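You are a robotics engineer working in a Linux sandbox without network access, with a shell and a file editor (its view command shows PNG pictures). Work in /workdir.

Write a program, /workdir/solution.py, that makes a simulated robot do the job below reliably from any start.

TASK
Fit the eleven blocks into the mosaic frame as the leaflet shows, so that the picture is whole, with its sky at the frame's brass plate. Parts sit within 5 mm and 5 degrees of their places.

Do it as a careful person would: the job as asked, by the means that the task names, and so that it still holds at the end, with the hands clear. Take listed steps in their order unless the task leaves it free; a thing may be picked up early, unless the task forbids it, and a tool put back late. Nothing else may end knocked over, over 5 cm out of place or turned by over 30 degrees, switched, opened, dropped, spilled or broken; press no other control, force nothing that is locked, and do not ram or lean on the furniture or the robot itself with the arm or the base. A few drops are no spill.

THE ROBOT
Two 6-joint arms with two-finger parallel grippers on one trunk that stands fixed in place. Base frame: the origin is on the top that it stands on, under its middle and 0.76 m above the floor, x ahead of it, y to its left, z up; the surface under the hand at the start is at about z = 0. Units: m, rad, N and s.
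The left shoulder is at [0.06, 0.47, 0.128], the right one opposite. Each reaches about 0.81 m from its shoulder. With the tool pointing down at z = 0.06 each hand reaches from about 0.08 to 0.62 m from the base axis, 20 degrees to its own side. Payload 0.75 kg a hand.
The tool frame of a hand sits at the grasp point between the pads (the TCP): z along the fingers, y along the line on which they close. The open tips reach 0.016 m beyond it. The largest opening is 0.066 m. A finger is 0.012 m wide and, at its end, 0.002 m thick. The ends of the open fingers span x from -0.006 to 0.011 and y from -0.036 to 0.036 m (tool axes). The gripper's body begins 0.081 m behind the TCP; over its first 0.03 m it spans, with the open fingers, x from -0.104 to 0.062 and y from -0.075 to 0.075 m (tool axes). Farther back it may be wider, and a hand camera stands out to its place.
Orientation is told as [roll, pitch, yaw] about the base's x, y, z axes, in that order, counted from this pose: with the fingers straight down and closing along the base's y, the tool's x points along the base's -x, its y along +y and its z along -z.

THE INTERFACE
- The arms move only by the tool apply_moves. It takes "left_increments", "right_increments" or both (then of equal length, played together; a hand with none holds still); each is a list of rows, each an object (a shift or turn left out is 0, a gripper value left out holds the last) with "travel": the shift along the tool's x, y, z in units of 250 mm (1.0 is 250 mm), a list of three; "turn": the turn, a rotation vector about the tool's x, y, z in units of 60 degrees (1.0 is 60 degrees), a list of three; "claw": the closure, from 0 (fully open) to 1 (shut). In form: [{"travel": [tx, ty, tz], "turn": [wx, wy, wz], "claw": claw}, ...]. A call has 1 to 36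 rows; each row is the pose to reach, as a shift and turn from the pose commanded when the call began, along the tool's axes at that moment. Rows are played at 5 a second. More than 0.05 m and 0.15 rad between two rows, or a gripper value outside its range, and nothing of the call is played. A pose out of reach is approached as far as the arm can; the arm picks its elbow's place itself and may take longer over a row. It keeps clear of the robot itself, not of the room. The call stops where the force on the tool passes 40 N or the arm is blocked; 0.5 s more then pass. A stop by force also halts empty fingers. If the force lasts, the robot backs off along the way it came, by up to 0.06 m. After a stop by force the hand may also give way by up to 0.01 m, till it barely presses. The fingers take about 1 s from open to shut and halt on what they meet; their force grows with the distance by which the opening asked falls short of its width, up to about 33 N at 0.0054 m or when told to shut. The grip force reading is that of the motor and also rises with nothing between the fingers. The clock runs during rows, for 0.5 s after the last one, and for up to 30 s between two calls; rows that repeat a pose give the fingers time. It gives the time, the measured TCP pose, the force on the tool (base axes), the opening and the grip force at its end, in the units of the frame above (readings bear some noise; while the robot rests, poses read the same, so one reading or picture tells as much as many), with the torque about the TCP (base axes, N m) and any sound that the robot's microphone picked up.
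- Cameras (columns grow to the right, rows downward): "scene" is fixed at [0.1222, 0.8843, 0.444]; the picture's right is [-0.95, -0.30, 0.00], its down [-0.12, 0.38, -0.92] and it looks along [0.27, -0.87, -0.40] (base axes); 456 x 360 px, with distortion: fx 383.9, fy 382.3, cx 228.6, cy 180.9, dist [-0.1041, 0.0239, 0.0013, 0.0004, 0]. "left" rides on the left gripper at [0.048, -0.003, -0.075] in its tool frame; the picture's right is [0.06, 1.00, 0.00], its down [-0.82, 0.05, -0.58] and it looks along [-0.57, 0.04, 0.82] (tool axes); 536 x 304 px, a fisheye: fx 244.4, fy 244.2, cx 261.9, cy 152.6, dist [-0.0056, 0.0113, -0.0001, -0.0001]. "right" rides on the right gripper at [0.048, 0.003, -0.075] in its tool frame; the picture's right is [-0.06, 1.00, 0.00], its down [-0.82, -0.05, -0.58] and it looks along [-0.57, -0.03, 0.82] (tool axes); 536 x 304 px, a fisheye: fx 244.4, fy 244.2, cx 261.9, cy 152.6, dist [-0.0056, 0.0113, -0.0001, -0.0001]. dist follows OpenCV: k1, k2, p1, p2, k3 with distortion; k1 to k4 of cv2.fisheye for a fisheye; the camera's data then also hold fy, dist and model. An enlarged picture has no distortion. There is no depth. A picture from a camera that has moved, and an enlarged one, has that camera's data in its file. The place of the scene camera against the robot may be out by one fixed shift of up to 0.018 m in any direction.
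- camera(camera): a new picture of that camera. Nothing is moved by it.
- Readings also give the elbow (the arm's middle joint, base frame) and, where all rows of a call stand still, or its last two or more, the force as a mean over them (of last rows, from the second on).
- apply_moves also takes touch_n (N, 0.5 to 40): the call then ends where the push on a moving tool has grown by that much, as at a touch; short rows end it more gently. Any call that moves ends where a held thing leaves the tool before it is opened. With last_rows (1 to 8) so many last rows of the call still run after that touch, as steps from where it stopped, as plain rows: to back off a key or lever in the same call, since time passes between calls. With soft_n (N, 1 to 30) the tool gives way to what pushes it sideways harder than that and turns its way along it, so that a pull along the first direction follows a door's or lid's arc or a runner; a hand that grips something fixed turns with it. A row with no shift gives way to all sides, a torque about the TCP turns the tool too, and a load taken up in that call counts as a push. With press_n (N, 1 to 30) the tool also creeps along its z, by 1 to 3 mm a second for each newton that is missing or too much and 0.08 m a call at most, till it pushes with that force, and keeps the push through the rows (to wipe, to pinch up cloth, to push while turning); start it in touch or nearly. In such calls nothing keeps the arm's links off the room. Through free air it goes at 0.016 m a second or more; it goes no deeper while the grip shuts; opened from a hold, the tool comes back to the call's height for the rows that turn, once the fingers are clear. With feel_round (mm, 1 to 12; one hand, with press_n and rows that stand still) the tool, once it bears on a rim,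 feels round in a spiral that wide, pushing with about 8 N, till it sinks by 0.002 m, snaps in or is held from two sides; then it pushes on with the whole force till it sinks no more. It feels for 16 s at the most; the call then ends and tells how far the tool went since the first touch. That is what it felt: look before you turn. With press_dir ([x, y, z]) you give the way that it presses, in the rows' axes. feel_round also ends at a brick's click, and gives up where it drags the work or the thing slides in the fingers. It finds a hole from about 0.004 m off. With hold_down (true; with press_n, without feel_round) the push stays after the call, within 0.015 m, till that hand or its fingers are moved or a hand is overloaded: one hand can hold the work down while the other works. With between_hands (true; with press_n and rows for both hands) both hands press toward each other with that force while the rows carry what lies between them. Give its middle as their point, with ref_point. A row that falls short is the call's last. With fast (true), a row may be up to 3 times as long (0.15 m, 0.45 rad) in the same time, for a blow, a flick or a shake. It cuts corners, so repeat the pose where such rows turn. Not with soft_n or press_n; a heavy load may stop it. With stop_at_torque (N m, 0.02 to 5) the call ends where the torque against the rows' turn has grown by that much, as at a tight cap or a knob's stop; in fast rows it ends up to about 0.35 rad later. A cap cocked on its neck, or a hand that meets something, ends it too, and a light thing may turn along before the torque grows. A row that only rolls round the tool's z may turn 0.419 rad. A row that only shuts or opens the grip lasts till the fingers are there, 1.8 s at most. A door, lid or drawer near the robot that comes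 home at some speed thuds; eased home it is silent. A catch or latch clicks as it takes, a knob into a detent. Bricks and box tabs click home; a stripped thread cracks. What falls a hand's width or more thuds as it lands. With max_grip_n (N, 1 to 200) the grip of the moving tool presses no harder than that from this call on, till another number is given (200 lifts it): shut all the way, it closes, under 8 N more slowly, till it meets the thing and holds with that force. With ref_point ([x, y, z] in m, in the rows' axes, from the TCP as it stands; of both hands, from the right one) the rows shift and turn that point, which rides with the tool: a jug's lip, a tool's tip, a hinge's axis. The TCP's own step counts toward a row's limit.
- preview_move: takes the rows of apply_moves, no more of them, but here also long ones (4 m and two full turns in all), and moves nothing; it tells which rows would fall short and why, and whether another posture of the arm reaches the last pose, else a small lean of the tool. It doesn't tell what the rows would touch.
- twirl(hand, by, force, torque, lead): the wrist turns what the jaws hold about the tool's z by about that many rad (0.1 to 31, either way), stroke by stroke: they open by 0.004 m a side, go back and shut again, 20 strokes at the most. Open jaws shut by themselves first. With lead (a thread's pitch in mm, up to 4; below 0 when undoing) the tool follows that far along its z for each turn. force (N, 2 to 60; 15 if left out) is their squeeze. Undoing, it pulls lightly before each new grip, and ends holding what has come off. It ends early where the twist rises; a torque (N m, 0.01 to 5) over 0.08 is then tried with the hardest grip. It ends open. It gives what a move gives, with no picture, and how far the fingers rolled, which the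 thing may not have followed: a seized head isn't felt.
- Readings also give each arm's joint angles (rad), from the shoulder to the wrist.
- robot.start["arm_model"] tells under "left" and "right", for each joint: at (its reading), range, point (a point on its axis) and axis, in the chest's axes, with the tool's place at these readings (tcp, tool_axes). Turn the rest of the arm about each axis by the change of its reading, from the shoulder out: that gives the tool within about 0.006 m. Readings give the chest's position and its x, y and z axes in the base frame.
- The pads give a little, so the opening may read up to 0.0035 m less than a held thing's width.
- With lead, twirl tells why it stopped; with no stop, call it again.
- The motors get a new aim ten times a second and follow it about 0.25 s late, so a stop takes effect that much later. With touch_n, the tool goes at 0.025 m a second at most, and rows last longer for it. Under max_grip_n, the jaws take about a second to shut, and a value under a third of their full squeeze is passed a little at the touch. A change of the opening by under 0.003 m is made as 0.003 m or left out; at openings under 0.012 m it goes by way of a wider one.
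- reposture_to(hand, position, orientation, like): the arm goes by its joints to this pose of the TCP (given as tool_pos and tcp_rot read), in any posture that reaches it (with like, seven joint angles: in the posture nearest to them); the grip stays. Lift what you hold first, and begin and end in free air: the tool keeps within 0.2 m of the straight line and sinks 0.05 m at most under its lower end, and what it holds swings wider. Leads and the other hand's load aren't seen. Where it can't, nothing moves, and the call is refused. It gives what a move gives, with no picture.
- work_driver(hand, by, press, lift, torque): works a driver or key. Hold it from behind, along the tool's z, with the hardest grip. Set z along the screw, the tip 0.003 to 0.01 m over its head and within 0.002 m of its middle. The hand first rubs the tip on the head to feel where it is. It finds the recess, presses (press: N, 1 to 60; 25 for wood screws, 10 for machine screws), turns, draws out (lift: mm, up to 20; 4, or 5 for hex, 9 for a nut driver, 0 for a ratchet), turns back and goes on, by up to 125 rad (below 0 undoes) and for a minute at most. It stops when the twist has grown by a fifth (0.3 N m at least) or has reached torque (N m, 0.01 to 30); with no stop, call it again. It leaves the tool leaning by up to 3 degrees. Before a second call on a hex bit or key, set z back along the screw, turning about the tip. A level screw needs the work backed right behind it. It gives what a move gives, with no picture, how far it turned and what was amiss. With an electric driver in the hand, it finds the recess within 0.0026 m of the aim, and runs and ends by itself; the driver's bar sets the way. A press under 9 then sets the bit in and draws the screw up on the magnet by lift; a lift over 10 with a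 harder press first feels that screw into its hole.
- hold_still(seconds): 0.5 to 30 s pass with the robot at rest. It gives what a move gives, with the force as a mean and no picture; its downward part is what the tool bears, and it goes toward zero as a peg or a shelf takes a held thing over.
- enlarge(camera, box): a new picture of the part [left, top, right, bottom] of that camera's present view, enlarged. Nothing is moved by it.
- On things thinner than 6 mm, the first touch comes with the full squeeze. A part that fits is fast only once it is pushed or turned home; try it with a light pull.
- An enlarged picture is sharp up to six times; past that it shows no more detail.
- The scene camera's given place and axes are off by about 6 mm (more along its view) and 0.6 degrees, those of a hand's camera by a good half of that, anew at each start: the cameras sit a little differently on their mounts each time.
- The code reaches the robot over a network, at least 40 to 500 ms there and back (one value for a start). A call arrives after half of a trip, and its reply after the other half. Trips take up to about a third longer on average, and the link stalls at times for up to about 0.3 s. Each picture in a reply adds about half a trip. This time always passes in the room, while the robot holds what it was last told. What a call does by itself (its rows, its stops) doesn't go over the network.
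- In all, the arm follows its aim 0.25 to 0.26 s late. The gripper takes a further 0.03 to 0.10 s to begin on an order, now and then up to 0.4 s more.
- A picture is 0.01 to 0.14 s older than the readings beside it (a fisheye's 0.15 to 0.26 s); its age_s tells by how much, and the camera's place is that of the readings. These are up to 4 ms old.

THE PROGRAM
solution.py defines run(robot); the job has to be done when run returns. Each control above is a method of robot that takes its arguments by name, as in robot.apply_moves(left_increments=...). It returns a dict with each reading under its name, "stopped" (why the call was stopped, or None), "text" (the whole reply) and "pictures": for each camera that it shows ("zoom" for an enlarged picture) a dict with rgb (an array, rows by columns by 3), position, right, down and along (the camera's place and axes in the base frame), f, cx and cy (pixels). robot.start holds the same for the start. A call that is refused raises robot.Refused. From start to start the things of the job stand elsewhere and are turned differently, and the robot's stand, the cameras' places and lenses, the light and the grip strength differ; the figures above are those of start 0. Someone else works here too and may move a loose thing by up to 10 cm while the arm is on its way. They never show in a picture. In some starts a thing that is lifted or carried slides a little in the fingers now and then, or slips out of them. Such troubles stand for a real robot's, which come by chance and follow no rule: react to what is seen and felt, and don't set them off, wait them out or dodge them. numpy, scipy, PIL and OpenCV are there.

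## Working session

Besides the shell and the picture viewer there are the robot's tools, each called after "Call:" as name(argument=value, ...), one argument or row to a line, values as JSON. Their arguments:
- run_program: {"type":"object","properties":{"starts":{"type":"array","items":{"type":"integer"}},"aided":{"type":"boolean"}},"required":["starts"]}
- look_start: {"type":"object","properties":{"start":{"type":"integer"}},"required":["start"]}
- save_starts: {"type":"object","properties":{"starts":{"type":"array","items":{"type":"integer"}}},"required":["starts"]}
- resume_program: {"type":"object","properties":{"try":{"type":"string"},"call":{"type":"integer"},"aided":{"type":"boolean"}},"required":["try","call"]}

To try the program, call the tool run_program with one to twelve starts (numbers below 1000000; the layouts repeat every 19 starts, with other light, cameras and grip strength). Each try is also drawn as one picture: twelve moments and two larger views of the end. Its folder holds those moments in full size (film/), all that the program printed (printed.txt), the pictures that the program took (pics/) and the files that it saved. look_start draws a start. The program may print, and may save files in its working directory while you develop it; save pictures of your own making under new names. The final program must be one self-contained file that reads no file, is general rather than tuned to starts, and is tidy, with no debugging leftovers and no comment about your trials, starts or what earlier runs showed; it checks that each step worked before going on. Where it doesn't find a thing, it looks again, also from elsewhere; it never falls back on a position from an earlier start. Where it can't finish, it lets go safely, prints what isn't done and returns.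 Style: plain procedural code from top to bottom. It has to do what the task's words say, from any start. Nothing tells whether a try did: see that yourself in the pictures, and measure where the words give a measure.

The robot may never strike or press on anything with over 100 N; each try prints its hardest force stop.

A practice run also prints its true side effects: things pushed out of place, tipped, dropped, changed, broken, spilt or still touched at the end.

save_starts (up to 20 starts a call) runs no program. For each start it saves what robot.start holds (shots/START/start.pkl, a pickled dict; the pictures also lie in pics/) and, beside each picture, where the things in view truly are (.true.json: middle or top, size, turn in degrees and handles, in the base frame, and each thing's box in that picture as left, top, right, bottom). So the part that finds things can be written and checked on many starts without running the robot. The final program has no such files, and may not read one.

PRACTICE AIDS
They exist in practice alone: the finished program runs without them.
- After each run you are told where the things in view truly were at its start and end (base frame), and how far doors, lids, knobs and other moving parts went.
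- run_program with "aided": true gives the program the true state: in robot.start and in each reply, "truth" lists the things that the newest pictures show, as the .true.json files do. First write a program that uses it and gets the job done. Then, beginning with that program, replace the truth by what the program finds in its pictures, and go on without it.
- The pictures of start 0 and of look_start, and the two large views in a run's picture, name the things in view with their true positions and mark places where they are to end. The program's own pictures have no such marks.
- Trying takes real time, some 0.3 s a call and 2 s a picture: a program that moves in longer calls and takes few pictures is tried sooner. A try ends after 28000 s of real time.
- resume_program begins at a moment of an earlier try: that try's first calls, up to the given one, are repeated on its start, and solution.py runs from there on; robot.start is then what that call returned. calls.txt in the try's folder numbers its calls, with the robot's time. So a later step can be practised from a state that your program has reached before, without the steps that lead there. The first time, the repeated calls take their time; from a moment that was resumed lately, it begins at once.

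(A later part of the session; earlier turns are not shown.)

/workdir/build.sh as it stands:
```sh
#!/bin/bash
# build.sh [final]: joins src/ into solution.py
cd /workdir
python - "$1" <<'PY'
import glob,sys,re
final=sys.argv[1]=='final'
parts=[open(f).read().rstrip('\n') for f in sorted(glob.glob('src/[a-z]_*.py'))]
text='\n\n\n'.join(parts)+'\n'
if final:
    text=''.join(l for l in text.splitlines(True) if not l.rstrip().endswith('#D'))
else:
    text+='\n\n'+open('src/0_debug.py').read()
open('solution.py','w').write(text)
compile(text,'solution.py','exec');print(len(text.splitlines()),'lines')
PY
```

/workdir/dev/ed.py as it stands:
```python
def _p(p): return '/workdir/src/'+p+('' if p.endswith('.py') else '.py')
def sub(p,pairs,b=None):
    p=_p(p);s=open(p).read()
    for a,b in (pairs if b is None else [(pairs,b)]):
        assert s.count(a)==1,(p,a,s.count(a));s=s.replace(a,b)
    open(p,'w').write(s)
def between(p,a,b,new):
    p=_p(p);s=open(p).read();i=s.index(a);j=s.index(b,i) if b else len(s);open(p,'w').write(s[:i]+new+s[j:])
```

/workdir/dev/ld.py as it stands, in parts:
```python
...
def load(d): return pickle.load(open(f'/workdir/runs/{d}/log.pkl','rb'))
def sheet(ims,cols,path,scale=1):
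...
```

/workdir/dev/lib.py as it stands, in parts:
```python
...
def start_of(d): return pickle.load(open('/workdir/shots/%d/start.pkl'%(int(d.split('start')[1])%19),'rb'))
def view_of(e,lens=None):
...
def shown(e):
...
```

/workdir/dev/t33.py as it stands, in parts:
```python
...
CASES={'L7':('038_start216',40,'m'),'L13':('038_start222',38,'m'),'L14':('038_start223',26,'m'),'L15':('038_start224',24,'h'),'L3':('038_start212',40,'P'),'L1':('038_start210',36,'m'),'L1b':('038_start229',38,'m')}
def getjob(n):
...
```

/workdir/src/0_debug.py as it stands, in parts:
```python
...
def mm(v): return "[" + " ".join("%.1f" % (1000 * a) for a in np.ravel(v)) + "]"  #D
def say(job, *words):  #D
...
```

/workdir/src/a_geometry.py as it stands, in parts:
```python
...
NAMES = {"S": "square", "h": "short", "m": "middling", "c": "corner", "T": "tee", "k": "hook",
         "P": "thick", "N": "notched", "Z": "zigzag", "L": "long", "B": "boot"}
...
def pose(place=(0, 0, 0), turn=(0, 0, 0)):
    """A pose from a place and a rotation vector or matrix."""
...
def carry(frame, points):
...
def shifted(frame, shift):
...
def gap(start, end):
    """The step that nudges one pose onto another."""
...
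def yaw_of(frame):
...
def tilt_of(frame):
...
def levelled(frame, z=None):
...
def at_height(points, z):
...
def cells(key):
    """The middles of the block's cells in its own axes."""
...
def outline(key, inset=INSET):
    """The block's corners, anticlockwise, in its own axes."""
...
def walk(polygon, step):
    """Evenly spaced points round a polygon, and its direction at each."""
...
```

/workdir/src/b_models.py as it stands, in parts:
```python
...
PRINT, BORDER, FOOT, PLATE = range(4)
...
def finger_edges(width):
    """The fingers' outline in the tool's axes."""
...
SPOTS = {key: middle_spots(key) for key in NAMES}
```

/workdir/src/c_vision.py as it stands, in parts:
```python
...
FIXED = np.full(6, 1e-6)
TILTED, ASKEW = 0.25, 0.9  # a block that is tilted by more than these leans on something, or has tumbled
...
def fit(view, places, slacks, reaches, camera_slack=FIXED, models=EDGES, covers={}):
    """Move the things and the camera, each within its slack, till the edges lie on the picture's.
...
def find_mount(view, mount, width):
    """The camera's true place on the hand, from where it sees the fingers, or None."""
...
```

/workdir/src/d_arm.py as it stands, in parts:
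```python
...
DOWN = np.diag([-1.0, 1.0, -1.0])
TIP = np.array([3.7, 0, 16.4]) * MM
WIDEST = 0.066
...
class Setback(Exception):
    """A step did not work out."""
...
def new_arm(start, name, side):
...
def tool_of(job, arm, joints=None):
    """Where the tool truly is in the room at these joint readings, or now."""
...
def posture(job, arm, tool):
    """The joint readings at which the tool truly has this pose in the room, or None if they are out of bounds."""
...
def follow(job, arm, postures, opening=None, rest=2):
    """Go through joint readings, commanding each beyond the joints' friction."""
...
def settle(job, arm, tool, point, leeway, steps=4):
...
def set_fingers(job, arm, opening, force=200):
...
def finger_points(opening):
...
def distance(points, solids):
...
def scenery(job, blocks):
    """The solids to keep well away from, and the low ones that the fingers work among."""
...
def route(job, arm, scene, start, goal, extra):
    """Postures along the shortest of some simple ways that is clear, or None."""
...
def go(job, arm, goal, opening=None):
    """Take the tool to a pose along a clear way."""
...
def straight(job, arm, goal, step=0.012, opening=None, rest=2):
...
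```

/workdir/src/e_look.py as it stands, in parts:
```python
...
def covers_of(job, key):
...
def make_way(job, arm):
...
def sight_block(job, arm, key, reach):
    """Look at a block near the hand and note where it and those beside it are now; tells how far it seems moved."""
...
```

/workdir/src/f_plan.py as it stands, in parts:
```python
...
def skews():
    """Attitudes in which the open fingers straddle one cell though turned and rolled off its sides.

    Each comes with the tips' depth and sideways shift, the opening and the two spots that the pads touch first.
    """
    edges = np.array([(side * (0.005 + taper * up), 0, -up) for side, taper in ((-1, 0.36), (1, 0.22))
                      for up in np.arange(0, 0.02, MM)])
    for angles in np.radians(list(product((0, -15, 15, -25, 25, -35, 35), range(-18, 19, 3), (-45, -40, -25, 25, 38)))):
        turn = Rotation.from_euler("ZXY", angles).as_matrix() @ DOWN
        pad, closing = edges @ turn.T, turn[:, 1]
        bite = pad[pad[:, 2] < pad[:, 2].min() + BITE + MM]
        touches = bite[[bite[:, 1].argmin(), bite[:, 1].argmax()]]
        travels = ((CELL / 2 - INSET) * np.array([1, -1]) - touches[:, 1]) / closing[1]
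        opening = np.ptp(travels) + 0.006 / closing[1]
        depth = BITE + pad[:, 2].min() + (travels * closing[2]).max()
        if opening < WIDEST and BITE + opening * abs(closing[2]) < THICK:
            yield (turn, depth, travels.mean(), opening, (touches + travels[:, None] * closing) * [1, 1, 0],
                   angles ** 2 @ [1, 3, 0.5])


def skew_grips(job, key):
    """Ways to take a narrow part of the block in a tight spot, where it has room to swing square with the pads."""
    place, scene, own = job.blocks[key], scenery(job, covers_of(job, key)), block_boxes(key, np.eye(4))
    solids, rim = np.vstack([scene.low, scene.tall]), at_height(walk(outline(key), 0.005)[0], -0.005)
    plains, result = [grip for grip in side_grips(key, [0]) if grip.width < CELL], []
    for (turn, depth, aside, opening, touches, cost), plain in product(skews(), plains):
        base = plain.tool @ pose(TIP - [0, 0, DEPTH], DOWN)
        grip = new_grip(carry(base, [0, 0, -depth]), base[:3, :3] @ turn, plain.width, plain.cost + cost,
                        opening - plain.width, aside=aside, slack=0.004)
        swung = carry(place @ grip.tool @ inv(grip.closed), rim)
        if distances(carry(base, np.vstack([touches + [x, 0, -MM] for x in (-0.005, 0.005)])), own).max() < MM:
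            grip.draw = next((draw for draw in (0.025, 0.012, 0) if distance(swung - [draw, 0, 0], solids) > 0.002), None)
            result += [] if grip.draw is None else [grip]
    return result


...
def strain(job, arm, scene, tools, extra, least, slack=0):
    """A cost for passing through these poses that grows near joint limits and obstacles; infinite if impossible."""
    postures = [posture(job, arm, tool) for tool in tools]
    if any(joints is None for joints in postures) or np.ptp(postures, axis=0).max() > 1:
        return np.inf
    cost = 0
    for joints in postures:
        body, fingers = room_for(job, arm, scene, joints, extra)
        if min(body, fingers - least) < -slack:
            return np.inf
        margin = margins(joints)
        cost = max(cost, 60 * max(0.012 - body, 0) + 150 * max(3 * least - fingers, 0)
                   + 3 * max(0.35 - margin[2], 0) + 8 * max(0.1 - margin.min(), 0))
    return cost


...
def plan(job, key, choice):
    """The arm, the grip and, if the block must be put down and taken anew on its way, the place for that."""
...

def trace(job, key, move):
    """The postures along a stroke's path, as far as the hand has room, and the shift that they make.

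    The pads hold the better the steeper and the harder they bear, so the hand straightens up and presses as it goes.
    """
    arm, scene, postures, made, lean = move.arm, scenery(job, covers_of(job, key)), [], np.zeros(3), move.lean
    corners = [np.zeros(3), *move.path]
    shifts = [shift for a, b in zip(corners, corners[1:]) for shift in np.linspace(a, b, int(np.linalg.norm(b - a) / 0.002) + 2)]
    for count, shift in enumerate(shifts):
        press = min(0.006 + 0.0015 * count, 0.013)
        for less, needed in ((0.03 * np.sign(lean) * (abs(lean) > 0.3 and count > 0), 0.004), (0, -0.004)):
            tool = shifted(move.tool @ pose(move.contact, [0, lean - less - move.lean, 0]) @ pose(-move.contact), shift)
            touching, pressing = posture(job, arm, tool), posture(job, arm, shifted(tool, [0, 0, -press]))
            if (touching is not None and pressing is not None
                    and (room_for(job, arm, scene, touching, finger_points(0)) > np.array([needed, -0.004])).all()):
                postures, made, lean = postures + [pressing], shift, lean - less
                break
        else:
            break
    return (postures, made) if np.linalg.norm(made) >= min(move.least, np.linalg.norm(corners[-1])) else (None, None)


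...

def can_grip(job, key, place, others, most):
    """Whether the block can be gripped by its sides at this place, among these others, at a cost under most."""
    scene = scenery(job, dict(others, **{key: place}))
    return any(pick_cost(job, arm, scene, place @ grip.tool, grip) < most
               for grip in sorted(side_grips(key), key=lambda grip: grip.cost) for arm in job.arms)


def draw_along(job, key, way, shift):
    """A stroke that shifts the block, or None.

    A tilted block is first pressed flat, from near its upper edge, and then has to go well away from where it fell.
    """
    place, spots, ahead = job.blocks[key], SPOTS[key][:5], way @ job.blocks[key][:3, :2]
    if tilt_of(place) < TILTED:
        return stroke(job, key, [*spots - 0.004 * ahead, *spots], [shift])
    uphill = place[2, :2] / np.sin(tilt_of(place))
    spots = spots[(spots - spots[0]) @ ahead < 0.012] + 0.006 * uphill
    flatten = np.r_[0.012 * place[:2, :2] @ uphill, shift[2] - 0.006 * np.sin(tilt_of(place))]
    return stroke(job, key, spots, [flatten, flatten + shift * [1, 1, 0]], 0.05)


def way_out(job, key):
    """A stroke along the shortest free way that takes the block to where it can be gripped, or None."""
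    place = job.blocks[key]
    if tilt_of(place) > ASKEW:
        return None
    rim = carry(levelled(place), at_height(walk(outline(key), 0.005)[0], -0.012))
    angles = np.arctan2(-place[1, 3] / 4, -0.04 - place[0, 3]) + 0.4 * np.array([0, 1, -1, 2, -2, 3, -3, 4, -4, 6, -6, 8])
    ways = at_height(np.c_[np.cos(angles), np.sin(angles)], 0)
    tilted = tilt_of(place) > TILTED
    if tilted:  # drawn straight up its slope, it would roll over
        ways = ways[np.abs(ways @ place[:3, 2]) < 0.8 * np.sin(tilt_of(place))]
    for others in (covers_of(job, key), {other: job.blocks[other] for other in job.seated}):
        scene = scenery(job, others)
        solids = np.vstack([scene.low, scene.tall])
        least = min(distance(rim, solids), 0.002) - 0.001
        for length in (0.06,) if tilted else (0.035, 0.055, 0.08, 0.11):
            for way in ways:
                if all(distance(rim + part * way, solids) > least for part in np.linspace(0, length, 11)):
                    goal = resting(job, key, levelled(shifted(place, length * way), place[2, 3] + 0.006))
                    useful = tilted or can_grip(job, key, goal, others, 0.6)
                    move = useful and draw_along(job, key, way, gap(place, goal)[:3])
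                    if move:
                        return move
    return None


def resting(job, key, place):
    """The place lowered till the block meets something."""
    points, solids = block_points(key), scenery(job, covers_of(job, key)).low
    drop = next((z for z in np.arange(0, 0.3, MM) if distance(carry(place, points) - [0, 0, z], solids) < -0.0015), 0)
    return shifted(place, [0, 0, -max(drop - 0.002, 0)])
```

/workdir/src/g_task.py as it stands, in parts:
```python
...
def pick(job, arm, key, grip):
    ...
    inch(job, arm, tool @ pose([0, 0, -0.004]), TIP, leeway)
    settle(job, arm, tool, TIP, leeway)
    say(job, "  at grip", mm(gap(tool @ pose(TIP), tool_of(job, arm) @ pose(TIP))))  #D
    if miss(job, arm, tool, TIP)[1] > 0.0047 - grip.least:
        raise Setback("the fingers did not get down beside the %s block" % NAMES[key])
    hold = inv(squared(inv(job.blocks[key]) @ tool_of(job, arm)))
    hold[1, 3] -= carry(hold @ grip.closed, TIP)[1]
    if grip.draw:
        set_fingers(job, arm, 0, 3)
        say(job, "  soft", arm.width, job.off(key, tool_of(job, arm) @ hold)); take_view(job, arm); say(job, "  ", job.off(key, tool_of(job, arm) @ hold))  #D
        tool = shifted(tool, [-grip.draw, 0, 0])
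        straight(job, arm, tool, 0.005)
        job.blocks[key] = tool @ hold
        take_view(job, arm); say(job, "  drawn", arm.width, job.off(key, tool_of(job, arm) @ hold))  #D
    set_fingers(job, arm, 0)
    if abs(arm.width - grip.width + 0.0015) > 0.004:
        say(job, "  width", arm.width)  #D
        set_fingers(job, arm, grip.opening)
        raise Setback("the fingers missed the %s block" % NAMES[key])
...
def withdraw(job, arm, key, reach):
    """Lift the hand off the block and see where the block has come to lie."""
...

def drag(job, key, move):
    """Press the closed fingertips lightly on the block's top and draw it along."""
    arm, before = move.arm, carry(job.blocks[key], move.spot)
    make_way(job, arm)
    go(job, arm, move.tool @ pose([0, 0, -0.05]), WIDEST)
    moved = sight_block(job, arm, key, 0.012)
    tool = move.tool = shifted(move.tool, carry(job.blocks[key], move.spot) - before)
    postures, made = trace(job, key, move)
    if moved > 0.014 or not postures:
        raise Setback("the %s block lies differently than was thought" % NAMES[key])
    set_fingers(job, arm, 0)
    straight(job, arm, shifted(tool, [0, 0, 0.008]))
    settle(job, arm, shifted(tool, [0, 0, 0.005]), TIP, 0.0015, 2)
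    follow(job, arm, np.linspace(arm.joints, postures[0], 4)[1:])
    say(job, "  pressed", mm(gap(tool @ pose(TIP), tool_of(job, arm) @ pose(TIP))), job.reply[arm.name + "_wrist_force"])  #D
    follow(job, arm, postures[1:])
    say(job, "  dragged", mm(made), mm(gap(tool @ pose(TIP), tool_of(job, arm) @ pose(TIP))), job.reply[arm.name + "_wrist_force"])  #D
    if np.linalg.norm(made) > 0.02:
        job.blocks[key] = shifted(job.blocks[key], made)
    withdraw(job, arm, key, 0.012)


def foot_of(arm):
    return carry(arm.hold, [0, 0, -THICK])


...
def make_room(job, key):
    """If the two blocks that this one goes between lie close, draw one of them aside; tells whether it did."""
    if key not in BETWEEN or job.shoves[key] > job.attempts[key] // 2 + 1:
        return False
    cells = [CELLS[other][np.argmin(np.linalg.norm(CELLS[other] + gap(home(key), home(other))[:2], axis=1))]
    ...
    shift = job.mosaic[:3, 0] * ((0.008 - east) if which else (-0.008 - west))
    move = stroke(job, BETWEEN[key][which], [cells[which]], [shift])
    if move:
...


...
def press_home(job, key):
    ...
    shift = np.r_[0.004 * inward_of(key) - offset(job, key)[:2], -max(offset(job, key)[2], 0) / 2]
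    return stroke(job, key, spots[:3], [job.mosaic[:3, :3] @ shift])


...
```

```bash
cd /workdir; for s in 242 261; do grep -n "plan\|stroke\|SETBACK\|soft\|drawn\|sight m\|found m\|calibrated" runs/044_start$s/say.txt | head -12; done; cd dev; cat > t41.py <<'E'
from t33 import *
CASES.update(A=('044_start261',36,'m'),B=('044_start242',36,'m'))
for n in ('L14','A','B'):
    job,k=getjob(n);p=job.blocks[k]
    print(n,k,mm(p[:3,3]),'yaw',round(np.degrees(yaw_of(p))),'tilt',round(np.degrees(tilt_of(p))),mm(carry(p,at_height(outline(k),0))))
    print('    others',{o:mm(q[:2,3]) for o,q in job.blocks.items() if o!=k and np.linalg.norm(q[:2,3]-p[:2,3])<.15})
E
python t41.py; python - <<'E'
import json
t=json.load(open('/workdir/shots/14/pics/000_scene.true.json')) if __import__('os').path.exists('/workdir/shots/14/pics/000_scene.true.json') else None
print(str(t)[:1500])
E
```

```text
5:14 35s calibrated left 3 [-12.1 2.4 -1.9 82.7 -18.6 -74.0] [360.3 -44.3 0.1 0.0 0.0 3.4]
10:25 67s calibrated right 3 [3.5 10.6 -14.3 -30.2 -15.5 -20.9] [357.8 -48.4 0.0 -0.0 0.2 0.9]
14:35 86s found m 0.81 off [-6.4 -2.0 2.9] yaw -0.4 tilt 3.3/5
25:54 154s   sight m 0.76 moved [5.0 -1.7 -2.0 -3.1 3.6 9.5] off [-1.5 -3.8 0.9] yaw 0.1 tilt 3.5/5
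26:54 154s stroke m right cost 1.87 spot [-3.7 -26.4 0.0] shift [-34.9 2.7 -1.0] axis [ 0.49 -0.41 -0.77] x [ 0.59 -0.49  0.64]
27:57 180s   sight m 0.66 moved [2.2 3.4 -0.1 -2.0 11.6 -9.7] off [0.6 -0.4 0.7] yaw -0.5 tilt 4.1/5
32:66 200s   sight m 0.77 moved [25.4 -7.0 0.3 -19.0 -71.0 -171.6] off [0.8 -0.8 0.0] yaw -0.3 tilt 0.4/0
33:70 211s   sight m 0.75 moved [-0.7 -2.8 -0.6 -0.5 -47.7 -6.0] off [0.6 -3.6 -0.5] yaw -0.6 tilt 3.0/0
34:70 211s plan m right cost 3.33 at [-2.0 -7.5 -7.3] width 0.027 yaw 100 pitch -38 closing [-0.93 -0.25  0.26] open [40.1] draw 0.025 room [-0.7 2.4] stage [0.0 -300.0 29.0 0.0 0.0 3141.6]
35:72 228s   sight m 0.76 moved [-1.7 1.3 -0.5 -1.6 52.3 -10.8] off [-1.6 -2.3 -1.1] yaw -1.2 tilt 0.2/0
36:74 231s   sight m 0.74 moved [0.6 -0.3 0.1 1.7 0.6 3.6] off [-0.9 -2.5 -1.0] yaw -1.0 tilt 0.3/0
37:74 231s SETBACK the middling block lies differently than was thought
5:12 26s calibrated left 3 [-28.0 -1.7 4.6 86.6 -19.0 -92.6] [353.1 -44.5 -0.1 -0.2 0.1 5.2]
10:23 53s calibrated right 3 [20.1 11.4 -11.1 -34.0 -14.8 -0.5] [350.5 -47.2 -0.3 -0.1 0.0 0.5]
13:25 57s found m 0.85 off [4.7 -5.8 1.6] yaw -1.1 tilt 0.1/5
22:36 100s   sight m 0.83 moved [0.8 4.5 -1.3 3.6 62.6 17.5] off [4.9 -1.3 0.4] yaw -0.1 tilt 3.7/5
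23:36 100s stroke m right cost 1.9 spot [-2.8 -25.2 0.0] shift [-49.3 24.3 0.0] axis [ 0.56 -0.32 -0.77] x [ 0.66 -0.38  0.64]
24:39 129s   sight m 0.66 moved [-0.5 0.3 -1.7 -4.1 -63.1 -9.4] off [5.0 -1.0 -1.4] yaw -0.7 tilt 0.1/5
29:49 147s   sight m 0.71 moved [36.5 -25.7 1.9 0.5 -0.7 -313.2] off [1.1 -1.4 0.5] yaw 0.4 tilt 0.0/0
30:53 158s   sight m 0.82 moved [3.9 0.1 -0.5 -0.5 -0.7 6.8] off [5.1 -1.3 0.0] yaw 0.8 tilt 0.1/0
31:53 158s stroke m right cost 1.87 spot [-3.5 -26.1 0.0] shift [-70.9 37.1 0.0] axis [ 0.56 -0.32 -0.77] x [ 0.66 -0.38  0.64]
32:56 186s   sight m 0.92 moved [-1.8 0.5 -0.8 1.6 -0.2 -3.2] off [3.3 -0.8 -0.8] yaw 0.6 tilt 0.1/0
37:67 208s   sight m 0.46 moved [-104.1 94.7 3.1 -33.7 366.2 1715.9] off [-156.5 123.4 -1.2] yaw 107.8 tilt 18.6/90
38:67 208s SETBACK the middling block is not where it was
L14 m [123.9 -331.6 27.2] yaw -163 tilt 0 [149.2 -367.2 27.1 124.3 -288.0 27.2 98.6 -296.1 27.2 123.4 -375.3 27.1]
    others {'P': '[85.2 -190.7]'}
A m [127.5 -330.3 29.3] yaw -161 tilt 4 [153.6 -365.2 27.6 126.9 -286.7 29.5 101.4 -295.4 31.1 128.1 -374.0 29.2]
    others {'P': '[89.4 -192.6]'}
B m [116.1 -331.3 31.9] yaw -161 tilt 3 [142.1 -366.3 29.6 115.7 -287.7 32.9 90.1 -296.3 34.1 116.5 -374.9 30.8]
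    others {}
{'time_s': 0.0, 'things': [{'name': 'square mosaic block', 'centre': [0.22, -0.425, 0.017], 'size': [0.055, 0.055, 0.02], 'yaw': 45.0, 'tilt': 11, 'foot_top_z': [0.0, 0.035], 'box': [264, 172, 280, 181]}, {'name': 'short mosaic block', 'centre': [0.319, -0.427, 0.019], 'size': [0.027, 0.055, 0.02], 'yaw': 46.0, 'tilt': 0, 'foot_top_z': [0.009, 0.029], 'box': [248, 170, 258, 177]}, {'name': 'middling mosaic block', 'centre': [0.472, -0.379, 0.019], 'size': [0.027, 0.083, 0.02], 'yaw': -161.0, 'tilt': 5, 'foot_top_z': [0.007, 0.031], 'box': [216, 168, 223, 177]}, {'name': 'corner mosaic block', 'centre': [0.273, -0.33, 0.019], 'size': [0.055, 0.055, 0.02], 'yaw': 33.0, 'tilt': 0, 'foot_top_z': [0.009, 0.029], 'box': [247, 177, 261, 184]}, {'name': 'hook mosaic block', 'centre': [0.292, -0.235, 0.019], 'size': [0.055, 0.083, 0.02], 'yaw': -89.0, 'tilt': 0, 'foot_top_z': [0.009, 0.029], 'box': [230, 181, 252, 189]}, {'name': 'tee mosaic block', 'centre': [0.395, 0.129, 0.019], 'size': [0.055, 0.083, 0.02], 'yaw': 61.0, 'tilt': 0, 'foot_top_z': [0.009, 0.029], 'box': [168, 204, 188, 217]}, {'name': 'notched mosaic block', 'centre': [0.305, 0.25, 0.019], 'size': [0.055, 0.083, 0.02], 'yaw': -171.0, 'tilt': 0, 'foot_top_z': [0.009, 0.029], 'box': [166, 219, 191, 236]}, {'name': 'thick mosaic block', 'centre': [0.436, -0.238, 0.019], 'size': [0.055, 0.083, 0.02], 'yaw': 103.0, 'tilt': 0, 'foot_top_z': [0.009, 0.029], 'box': [214, 178, 223, 186]}, {'name': 'long mosaic block', 'centre
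```

```bash
cd /workdir/dev; cat > e56.py <<'E'
from ed import *
sub('f_plan','''product((0, -15, 15, -25, 25, -35, 35), range(-18, 19, 3), (-45, -40, -25, 25, 38))''','''product((0, -12, 12, -20, 20, -28, 28, -36, 36), range(-18, 19, 3), (-45, -40, -25, 25, 34, 41))''')
sub('f_plan','slack=0.004)','slack=0.008)')
sub('f_plan','(0.025, 0.012, 0) if','(0.04, 0.025, 0.012, 0) if')
sub('f_plan','if min(body, fingers - least) < -slack:','if min(body, 2 * (fingers - least)) < -slack:')
E
python e56.py; cat > t42.py <<'E'
from t33 import *
CASES.update(A=('044_start261',36,'m'),B=('044_start242',36,'m'))
for n in sys.argv[1:]:
    job,k=getjob(n);p0=job.blocks[k]
    for dx in (0,.003,-.003):
        job.blocks[k]=shifted(p0,[dx,0,0]);t=time.time()
        G=skew_grips(job,k)
        print(n,dx,len(G),round(time.time()-t,1),end=' ');r=plan(job,k,G);print('      ',r is not None,round(time.time()-t,1))
E
python t42.py L14 A B
```

```text
L14 0 8756 2.2 plan m right cost 3.67 at [-2.7 -15.0 -6.6] width 0.027 yaw -75 pitch 40 closing [ 0.92  0.33 -0.21] open [43.2] draw 0.04 room [-3.1 1.9] stage [30.0 -300.0 29.0 -0.0 -0.0 -2618.0]
       True 14.9
L14 0.003 8756 2.3 plan m right cost 4.18 at [-2.7 -15.0 -6.6] width 0.027 yaw -75 pitch 40 closing [ 0.92  0.33 -0.21] open [43.2] draw 0.04 room [-4.0 -1.1] stage [30.0 -300.0 29.0 -0.0 -0.0 -2618.0]
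       True 15.3
L14 -0.003 8756 2.3 plan m right cost 3.39 at [-2.6 -14.9 -5.6] width 0.027 yaw -73 pitch 40 closing [ 0.93  0.34 -0.16] open [42.8] draw 0.04 room [-2.0 3.0] stage [30.0 -300.0 29.0 -0.0 -0.0 -2618.0]
       True 16.0
A 0 8756 2.4 plan m right cost 4.38 at [-2.9 -15.0 -7.6] width 0.027 yaw -76 pitch 39 closing [ 0.91  0.33 -0.26] open [43.8] draw 0.04 room [-6.0 -1.1] stage [30.0 -300.0 29.0 -0.0 -0.0 -2618.0]
       True 15.0
A 0.003 8756 2.5        False 13.3
A -0.003 8756 2.4 plan m right cost 3.82 at [-2.7 -15.0 -6.6] width 0.027 yaw -75 pitch 40 closing [ 0.92  0.33 -0.21] open [43.2] draw 0.04 room [-5.4 1.9] stage [30.0 -300.0 29.0 -0.0 -0.0 -2618.0]
       True 15.0
B 0 8756 2.2 plan m right cost 3.22 at [-3.1 -9.3 -6.5] width 0.027 yaw -51 pitch 40 closing [0.8  0.58 0.16] open [55.7] draw 0.04 room [2.6 3.2] stage [0.0 -300.0 29.0 0.0 0.0 0.0]
       True 15.7
B 0.003 8756 2.2 plan m right cost 3.3 at [-3.1 -9.3 -6.5] width 0.027 yaw -51 pitch 40 closing [0.8  0.58 0.16] open [55.7] draw 0.04 room [1.2 3.2] stage [0.0 -300.0 29.0 0.0 0.0 0.0]
       True 15.7
B -0.003 8756 2.3 plan m right cost 3.33 at [-1.9 -0.4 -7.9] width 0.027 yaw 94 pitch -42 closing [-0.93 -0.2   0.31] open [40.3] draw 0.04 room [-2.5 3.0] stage [30.0 -240.0 29.0 0.0 0.0 3141.6]
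       True 16.4
```

```bash
cd /workdir; grep -n "plan\|stroke\|SETBACK\|soft\|drawn\|sight h\|found h\|calibrated\|at grip\|width\|load" runs/044_start243/say.txt | head -32; cd dev; python - <<'E'
from t33 import *
job,k=getjob('L15');p=job.blocks[k]
print(k,mm(p[:3,3]),'yaw',round(np.degrees(yaw_of(p))),'tilt',round(np.degrees(tilt_of(p))),mm(carry(p,at_height(outline(k),0))))
print('    others',{o:mm(q[:2,3]) for o,q in job.blocks.items() if o!=k and np.linalg.norm(q[:2,3]-p[:2,3])<.15})
E
```

```text
3:7 14s calibrated left 1 [6.4 -9.2 6.0 -60.5 38.5 -14.5] [337.7 -103.7 -0.0 0.0 -0.1 -0.8]
8:18 40s calibrated right 3 [15.5 0.4 -4.2 -19.0 -7.5 -4.9] [348.0 -97.3 0.0 -0.0 -0.0 8.7]
10:20 45s found h 0.84 off [-2.9 1.6 2.7] yaw 1.5 tilt 0.0/0
20:31 88s   sight h 0.82 moved [3.3 -1.7 -1.1 0.1 -1.2 -16.4] off [0.4 -0.1 1.5] yaw 0.5 tilt 0.1/0
21:31 88s plan h right cost 2.92 at [0.1 -7.0 -7.8] width 0.027 yaw -84 pitch 36 closing [ 0.95 -0.    0.31] open [37.0] draw 0.025 room [4.5 3.0] stage [-30.0 -300.0 29.0 0.0 0.0 0.0]
22:35 107s   sight h 0.87 moved [1.1 -1.3 -0.1 -0.7 1.5 -10.0] off [1.5 -1.3 1.5] yaw -0.0 tilt 0.0/0
23:37 109s   sight h 0.87 moved [-0.0 -0.1 0.4 -4.2 28.2 -9.3] off [1.2 -1.5 1.9] yaw -0.6 tilt 1.6/0
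27:40 112s   at grip [-0.2 0.3 0.2 6.2 -6.7 1.0]
28:41 114s   soft 0.0291 [1.1 -1.0 1.6] yaw -0.4 tilt 17.9/3
30:43 116s SETBACK the right arm was stopped: stopped in row 5 (right hand): the held thing left the tool; the commanded pose is now the measured one
31:50 130s   sight h 0.85 moved [-13.3 -5.7 -0.3 10.6 -26.9 464.5] off [1.2 -0.2 1.6] yaw 0.0 tilt 0.0/0
32:50 130s plan h right cost 1.58 at [-0.0 -21.0 -5.8] width 0.027 yaw -90 pitch 38 closing [ 1. -0.  0.] open [42.0] draw 0 room [10.9 7.5] stage None
33:53 141s   sight h 0.86 moved [2.0 -2.7 -0.1 0.8 -0.8 -9.4] off [3.2 -2.8 1.5] yaw -0.5 tilt 0.1/0
34:55 143s   sight h 0.84 moved [-0.0 -0.5 0.1 -0.0 0.6 6.8] off [3.1 -3.4 1.6] yaw -0.1 tilt 0.0/0
38:58 146s   at grip [-0.7 -0.5 -1.2 -3.4 -21.3 -4.6]
39:61 149s    load h 0.69 width 0.0263 slid [1.5 -1.0 1.7 44.0 10.8 -26.7] off [2.9 -2.2 0.7] yaw 0.7 tilt 1.1/1
40:66 166s    load h 0.81 width 0.0263 slid [0.1 0.1 -1.4 -6.0 -8.7 2.8] off [-0.4 -1.5 0.9] yaw 0.4 tilt 1.1/1
45:68 167s    load h 0.82 width 0.0263 slid [0.1 -0.0 -0.4 -1.8 -6.0 -0.7] off [-1.1 0.3 2.0] yaw -0.3 tilt 0.9/0
52:72 170s    load h 0.83 width 0.0263 slid [0.1 -0.0 -0.4 -0.1 -7.7 -0.7] off [-1.2 0.1 2.4] yaw 0.3 tilt 2.8/2
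62:79 177s    load h 0.84 width 0.0263 slid [0.0 0.0 -0.1 -2.2 -2.7 0.8] off [-1.6 -0.2 2.7] yaw -0.5 tilt 1.5/1
70:87 185s   sight h 0.85 moved [-2.1 -2.3 3.3 -1.8 27.0 -14.8] off [-2.2 -0.8 3.3] yaw -0.0 tilt 1.6/0
h [112.8 -326.4 30.5] yaw -86 tilt 0 [139.4 -311.2 30.5 84.5 -314.7 30.5 86.3 -341.7 30.5 141.1 -338.1 30.5]
    others {'m': '[57.7 -266.5]'}
```

```bash
cd /workdir/dev; cat > e57.py <<'E'
from ed import *
between('f_plan','def trace(job, key, move):','def can_grip(','''def trace(job, arm, tool, shift):
    """The postures of a stroke, which presses the harder the farther it has gone, or None."""
    shifts = np.linspace(np.zeros(3), shift, int(np.linalg.norm(shift) / 0.002) + 2)
    postures = [posture(job, arm, shifted(tool, each - [0, 0, min(0.006 + 0.0015 * count, 0.013)]))
                for count, each in enumerate(shifts)]
    return None if any(joints is None for joints in postures) else postures


def stroke(job, key, spots, shift):
    """How the closed fingertips can lie on one of these spots of the block's top and draw it along, or None.

    Only the pads hold by friction, so the hand leans no more than it must, and only about the line on which they close.
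    """
    place, scene, fingers, options = job.blocks[key], scenery(job, covers_of(job, key)), finger_points(0), []
    for lean, toward in product((0, 12, -12, 20, -20, 30, -30, 40, -40), range(0, 360, 10)):
        turn = Rotation.from_euler("yz", [lean, toward], degrees=True).as_matrix() @ DOWN
        contact = TIP - [0.005 * np.sign(np.round(turn[:, 0] @ place[:3, 2], 1)), 0, 0]
        for (rank, spot), arm in product(enumerate(spots), job.arms):
            cost, tool = abs(lean) / 40 + 0.1 * rank, pose(carry(place, [*spot, 0]), turn) @ pose(-contact)
            if turn @ [0.32, 0, -0.95] @ place[:3, 2] > 0.45 and all(cost < option.cost + 0.3 for option in options):
                tools = [tool, tool @ pose([0, 0, -0.05]), shifted(tool, [0, 0, 0.01]), shifted(tool, shift)]
                cost += strain(job, arm, scene, tools, fingers, -0.0012)
                if cost < np.inf and trace(job, arm, tool, shift):
                    options.append(SimpleNamespace(cost=cost, arm=arm, tool=tool, spot=np.r_[spot, 0], shift=shift))
    for move in sorted(options, key=lambda option: option.cost)[:20]:
        if route(job, move.arm, scenery(job, job.blocks), tool_of(job, move.arm), move.tool @ pose([0, 0, -0.05]),
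                 finger_points(WIDEST)):
            say(job, "stroke", key, move.arm.name, "cost", round(move.cost, 2), "spot", mm(move.spot), "shift", mm(shift), "axis", move.tool[:3, 2].round(2), "x", move.tool[:3, 0].round(2))  #D
            return move
    return None


''')
between('f_plan','def draw_along(','def resting(','''def way_out(job, key):
    """A stroke along the shortest free way that takes the block to where it can be gripped, or None."""
    place = job.blocks[key]
    if tilt_of(place) > ASKEW:
        return None
    rim = carry(levelled(place), at_height(walk(outline(key), 0.005)[0], -0.012))
    angles = np.arctan2(-place[1, 3] / 4, -0.04 - place[0, 3]) + 0.4 * np.array([0, 1, -1, 2, -2, 3, -3, 4, -4, 6, -6, 8])
    for others in (covers_of(job, key), {other: job.blocks[other] for other in job.seated}):
        scene = scenery(job, others)
        solids = np.vstack([scene.low, scene.tall])
        least = min(distance(rim, solids), 0.002) - 0.001
        for length, way in product((0.035, 0.055, 0.08, 0.11), at_height(np.c_[np.cos(angles), np.sin(angles)], 0)):
            if all(distance(rim + part * way, solids) > least for part in np.linspace(0, length, 11)):
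                goal = resting(job, key, levelled(shifted(place, length * way), place[2, 3] + 0.006))
                spots = [*SPOTS[key][:5] - 0.004 * way @ place[:3, :2], *SPOTS[key][:5]]
                move = can_grip(job, key, goal, others, 0.6) and stroke(job, key, spots, gap(place, goal)[:3])
                if move:
                    return move
    return None


''')
between('g_task','def drag(job, key, move):','def foot_of(','''def drag(job, key, move):
    """Press the closed fingertips lightly on the block's top and draw it along."""
    arm, before = move.arm, carry(job.blocks[key], move.spot)
    make_way(job, arm)
    go(job, arm, move.tool @ pose([0, 0, -0.05]), WIDEST)
    moved = sight_block(job, arm, key, 0.012)
    tool = shifted(move.tool, carry(job.blocks[key], move.spot) - before)
    postures = trace(job, arm, tool, move.shift)
    if moved > 0.014 or not postures:
        raise Setback("the %s block lies differently than was thought" % NAMES[key])
    set_fingers(job, arm, 0)
    straight(job, arm, shifted(tool, [0, 0, 0.008]))
    settle(job, arm, shifted(tool, [0, 0, 0.005]), TIP, 0.0015, 2)
    follow(job, arm, np.linspace(arm.joints, postures[0], 4)[1:])
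    say(job, "  pressed", mm(gap(tool @ pose(TIP), tool_of(job, arm) @ pose(TIP))), job.reply[arm.name + "_wrist_force"])  #D
    follow(job, arm, postures[1:])
    say(job, "  dragged", mm(move.shift), mm(gap(tool @ pose(TIP), tool_of(job, arm) @ pose(TIP))), job.reply[arm.name + "_wrist_force"])  #D
    if np.linalg.norm(move.shift) > 0.02:
        job.blocks[key] = shifted(job.blocks[key], move.shift)
    withdraw(job, arm, key, 0.012)


''')
sub('g_task','[cells[which]], [shift])','[cells[which]], shift)')
sub('g_task','[job.mosaic[:3, :3] @ shift])','job.mosaic[:3, :3] @ shift)')
sub('g_task','set_fingers(job, arm, 0, 3)','set_fingers(job, arm, 0, 6)')
sub('g_task','tool = shifted(tool, [-grip.draw, 0, 0])','tool = shifted(tool, [-grip.draw, 0, 0.004])')
E
python e57.py; cd ..; ./build.sh; grep -n "trace(\|draw_along\|\.path\|\.lean" src/*.py | cut -c1-150
```

```text
2167 lines
src/f_plan.py:245:def trace(job, arm, tool, shift):
src/f_plan.py:267:                if cost < np.inf and trace(job, arm, tool, shift):
src/g_task.py:78:    postures = trace(job, arm, tool, move.shift)
```

```bash
cd /workdir; head -24 runs/044_start286/say.txt | cut -c1-210; cat dev/t40.py; for f in runs/0[34]*/say.txt; do awk '/calibrated/{printf "%s:%s/%d ", $4,$5,n; n=0; c++; if(c>=2 && $4=="right") exit} /frame [01]/{n++}' $f; echo; done | sort | uniq -c | sort -rn
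```

```text
4 7s mount left [3.9 -3.7 -3.7 -0.8 -0.2 1.3]
6 12s    frame 0.93 0.97 0.6 [0.7 0.5 0.5 2.1 3.2 1.7] moved [0.0 -0.5 -0.5 -6.8 4.0 -1.3]
9 19s    frame 0.95 0.98 0.62 [0.3 0.8 0.4 2.4 1.8 1.9] moved [-0.0 2.7 0.4 0.0 3.0 -1.3]
12 27s    frame 0.95 0.99 0.82 [0.9 0.2 0.5 1.5 2.8 1.9] moved [1.2 -2.0 -0.8 -3.9 0.2 -1.7]
12 27s calibrated left 3 [3.7 -12.2 14.2 -2.0 3.1 -38.8] [348.2 2.6 -0.0 -0.0 0.0 -1.1]
19 41s mount right [-4.1 0.3 0.1 -2.8 0.1 4.9]
23 49s    frame 0.26 0.34 0.35 0.71 [1.3 0.7 1.0 4.8 6.3 1.5] moved [8.7 -2.2 -15.9 -34.2 -18.7 -26.8]
26 56s    frame 0.28 0.44 0.46 0.62 [0.9 1.2 2.5 3.4 9.4 3.6] moved [5.8 -31.0 -16.0 22.3 -115.8 28.2]
29 64s    frame 0.27 0.27 0.28 0.84 [1.8 0.5 1.0 3.3 5.5 3.8] moved [14.2 -3.0 -6.6 -49.4 68.9 21.7]
29 64s calibrated right 0 [108.9 -2.9 -31.9 -30.0 -27.4 100.1] [363.5 8.7 -0.1 0.0 0.1 25.9]
33 74s    frame 0.87 0.9 0.61 [0.7 0.5 0.5 2.2 3.4 1.4] moved [0.1 -1.8 0.9 -10.2 6.1 -11.0]
36 80s    frame 0.61 0.69 0.72 0.62 [0.5 1.2 1.0 3.7 4.2 2.6] moved [-3.4 -10.3 0.3 65.2 19.4 19.4]
39 88s    frame 0.80 0.83 0.88 [1.1 0.3 0.6 1.8 3.5 2.1] moved [0.3 -0.9 8.0 -36.1 8.2 -8.2]
39 88s calibrated right 3 [-53.8 29.9 -63.1 65.1 9.8 -76.5] [373.5 12.5 -1.3 1.3 0.4 43.8]
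41 93s found S 0.93 off [-14.9 -8.1 18.5] yaw -0.0 tilt 8.8/9
41 93s found h 0.89 off [-16.2 -7.2 20.8] yaw 0.2 tilt 0.0/0
41 93s doubtful c 0.69 off [-15.3 -6.3 15.3] yaw 0.6 tilt 12.9/0
41 93s found k 0.89 off [-15.5 -7.9 16.3] yaw 0.3 tilt 0.0/0
41 93s found P 0.88 off [-17.4 -8.6 20.5] yaw 0.0 tilt 0.0/0
51 119s round m 4 0.55 [-7.4 -24.4 7.8] yaw -0.0 tilt 33.7/33;
51 119s doubtful m 0.55 off [-7.4 -24.4 7.8] yaw -0.0 tilt 33.7/33
54 133s found N 0.84 off [-3.0 -0.3 0.4] yaw 0.1 tilt 0.0/0
54 133s found Z 0.9 off [-3.1 -0.7 1.0] yaw -0.2 tilt 0.0/0
54 133s found L 0.83 off [-1.8 -0.0 -0.8] yaw 0.2 tilt 6.7/0
from lib import *
ims=[]
for d,lo,hi in (('044_start286',12,33),('041_start285',0,27)):
    for e in load(d):
        if e['tag']=='view' and lo<e['call']<=hi:
            im=shown(e);draw(im,view_of(e),'frame',MOS,(255,0,0));ims.append(im)
print(len(ims));sheet(ims[:20],5,'../v/a.png',.75)
     46 left:3/3 right:3/3 
      7 left:2/2 right:3/3 
      4 left:1/1 right:3/3 
      3 left:2/2 right:2/2 
      1 left:3/3 right:0/3 
      1 
```

```bash
cd /workdir/dev; cat > t43.py <<'E'
from lib import *
ims=[]
for d,lo,hi in (('044_start286',12,22),('041_start285',0,27)):
    st=start_of(d)
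    for e in load(d):
        if e['tag']=='view' and lo<e['call']<=hi and 'frame_fit' not in e:
            arm=new_arm(st,e['hand'],1);view=view_of(e);t=time.time();out=[]
            for shift in sorted(np.mgrid[-1:2,-1:2,-2:3].reshape(3,-1).T*0.006,key=np.linalg.norm):
                bare = SimpleNamespace(**dict(vars(view), camera=arm.mount @ pose(shift), hidden=0 * view.hidden))
                r = fit(bare, {"fingers": np.eye(4)}, {"fingers": FIXED}, [24, 16, 10, 6, 4, 3, 3], np.array([0.005] * 3 + [0.004] * 3), {"fingers": finger_edges(e['width'])})
                out.append((r.support['fingers'][BORDER],r.camera))
            best=max(out,key=lambda o:o[0])
            print(d,e['call'],e['hand'],'first %.2f'%out[0][0],'best %.2f'%best[0],'n>.85',sum(o[0]>.85 for o in out),mm(gap(arm.mount,best[1])),'%.1fs'%(time.time()-t))
            ims.append(shown(e))
sheet(ims[:16],4,'../v/a.png',.8)
E
python t43.py
```

```text
044_start286 15 right first 0.81 best 0.81 n>.85 0 [-2.6 0.5 -0.3 -2.0 -0.1 5.3] 0.5s
044_start286 17 right first 0.70 best 0.80 n>.85 0 [-2.6 0.5 0.1 -2.5 -0.1 5.0] 0.5s
044_start286 19 right first 0.95 best 0.95 n>.85 20 [-2.6 0.5 -0.2 -3.2 -0.0 5.9] 0.5s
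044_start286 21 right first 0.97 best 0.97 n>.85 21 [-2.6 0.5 -0.1 -2.9 -0.1 5.9] 0.5s
041_start285 4 left first 0.34 best 0.94 n>.85 5 [-7.4 -0.1 14.7 0.5 -0.3 -1.2] 0.5s
041_start285 6 left first 0.38 best 0.95 n>.85 4 [-7.4 -0.0 14.7 0.5 -0.6 -0.7] 0.4s
041_start285 8 left first 0.26 best 0.96 n>.85 4 [-7.4 -0.1 14.7 0.1 -0.2 -1.0] 0.4s
041_start285 10 left first 0.39 best 0.93 n>.85 7 [-7.4 -0.1 14.7 0.4 -0.1 -1.1] 0.5s
041_start285 12 left first 0.44 best 0.96 n>.85 6 [-7.4 -0.1 14.7 0.1 0.2 -1.1] 0.5s
041_start285 14 left first 0.32 best 0.86 n>.85 7 [-7.4 -0.0 14.7 0.7 -0.4 -0.8] 0.5s
041_start285 16 left first 0.39 best 0.95 n>.85 5 [-7.4 -0.0 14.7 0.4 -0.3 -1.0] 0.5s
041_start285 18 left first 0.28 best 0.93 n>.85 5 [-7.4 -0.1 14.7 0.5 -0.6 -1.2] 0.5s
041_start285 20 left first 0.39 best 0.96 n>.85 5 [-7.4 -0.1 14.7 0.4 -0.7 -0.7] 0.5s
041_start285 22 left first 0.25 best 0.95 n>.85 5 [-7.4 -0.0 14.7 0.2 -0.3 -1.0] 0.5s
041_start285 24 left first 0.32 best 0.94 n>.85 7 [-7.4 -0.1 14.7 0.4 -0.2 -1.1] 0.5s
041_start285 26 left first 0.41 best 0.95 n>.85 5 [-7.4 -0.1 14.7 0.2 0.3 -1.1] 0.5s
```

```bash
cd /workdir/dev; cat > e58.py <<'E'
from ed import *
between('c_vision','def find_mount(',None,'''def find_mount(view, mount, width):
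    """The camera's true place on the hand, from where it sees the fingers, or None."""
    bare = [SimpleNamespace(**dict(vars(view), camera=mount @ pose(shift), hidden=0 * view.hidden))
            for shift in np.mgrid[-1:2, -1:2, -3:4].reshape(3, -1).T * 0.006]
    best = max((fit(each, {"fingers": np.eye(4)}, {"fingers": FIXED}, [24, 16, 10, 6, 4, 3, 3],
                    np.array([0.005] * 3 + [0.004] * 3), {"fingers": finger_edges(width)}) for each in bare),
               key=lambda result: result.support["fingers"][BORDER])
    return best.camera if best.support["fingers"][BORDER] > 0.78 else None
''')
E
grep -n "def fit" -A48 ../src/c_vision.py | head -90
```

```text
102:def fit(view, places, slacks, reaches, camera_slack=FIXED, models=EDGES, covers={}):
103-    """Move the things and the camera, each within its slack, till the edges lie on the picture's.
104-
105-    Gives the camera with its doubt, the places, for each thing its support (the part of
106-    its visible edges that was found) and share (the part that is visible), and the agreement of all.
107-    """
108-    keys, camera, places, start = list(places), view.camera, dict(places), dict(places)
109-    stiffness = np.concatenate([camera_slack] + [slacks[key] for key in keys]) ** -2.0
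110-    for reach in reaches:
111-        blocks = dict(covers, **{key: places[key] for key in keys if key in NAMES})
112-        matches = {key: match_edges(view, camera, places[key], models[key], reach,
113-                                    {k: blocks[k] for k in blocks if k != key}) for key in keys}
114-        for scale in (reach / 2, reach / 3, reach / 4):
115-            normal = np.diag(stiffness)
116-            pull = stiffness * np.concatenate([gap(camera, view.camera)] + [gap(places[k], start[k]) for k in keys])
117-            for i, key in enumerate(keys):
118-                found = matches[key]
119-                error, slope = misfit(view, camera, places[key], found)
120-                points = carry(places[key], found.points)
121-                jacobian = np.c_[-slope, -np.cross(points - camera[:3, 3], slope),
122-                                 slope, np.cross(points - places[key][:3, 3], slope)]
123-                weight = found.good * np.array([1, 0.6, 0.3, 0.6])[found.group.astype(int)]
124-                weight = weight / (1 + (error / scale) ** 2) ** 2 / (reach / 2) ** 2
125-                index = np.r_[0:6, 6 * i + 6:6 * i + 12]
126-                normal[np.ix_(index, index)] += jacobian.T @ (jacobian * weight[:, None])
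127-                pull[index] += jacobian.T @ (error * weight)
128-            steps = np.linalg.solve(normal, pull).reshape(-1, 6)
129-            camera = nudged(camera, steps[0])
130-            places = {key: nudged(places[key], step) for key, step in zip(keys, steps[1:])}
131-    result = SimpleNamespace(camera=camera, places=places, support={}, share={}, doubt=np.linalg.inv(normal)[:6, :6])
132-    hits = []
133-    for key, found in matches.items():
134-        hit = found.good & (np.abs(misfit(view, camera, places[key], found)[0]) < max(0.8, reaches[-1] / 4))
135-        result.support[key] = [hit[found.group == g].sum() / (np.sum(found.group == g) + 4) for g in range(4)]
136-        result.share[key] = found.share
137-        hits += list(hit[found.group <= BORDER])
138-    result.agreement = sum(hits) / (len(hits) + 20)
139-    return result
140-
141-
142-def colour_features(image):
143-    """Logarithms of colour ratios and, counting less, of brightness."""
144-    mix = np.float32([[1, -1, 0], [0.5, 0.5, -1], [0.2, 0.2, 0.2]])
145-    return np.log(np.float32(image) + 30) @ mix.T
146-
147-
148-def edge_features(features):
149-    """The direction of the edges, without regard to which side is the brighter."""
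150-    gx, gy = cv2.Sobel(features, -1, 1, 0) / 8, cv2.Sobel(features, -1, 0, 1) / 8
```

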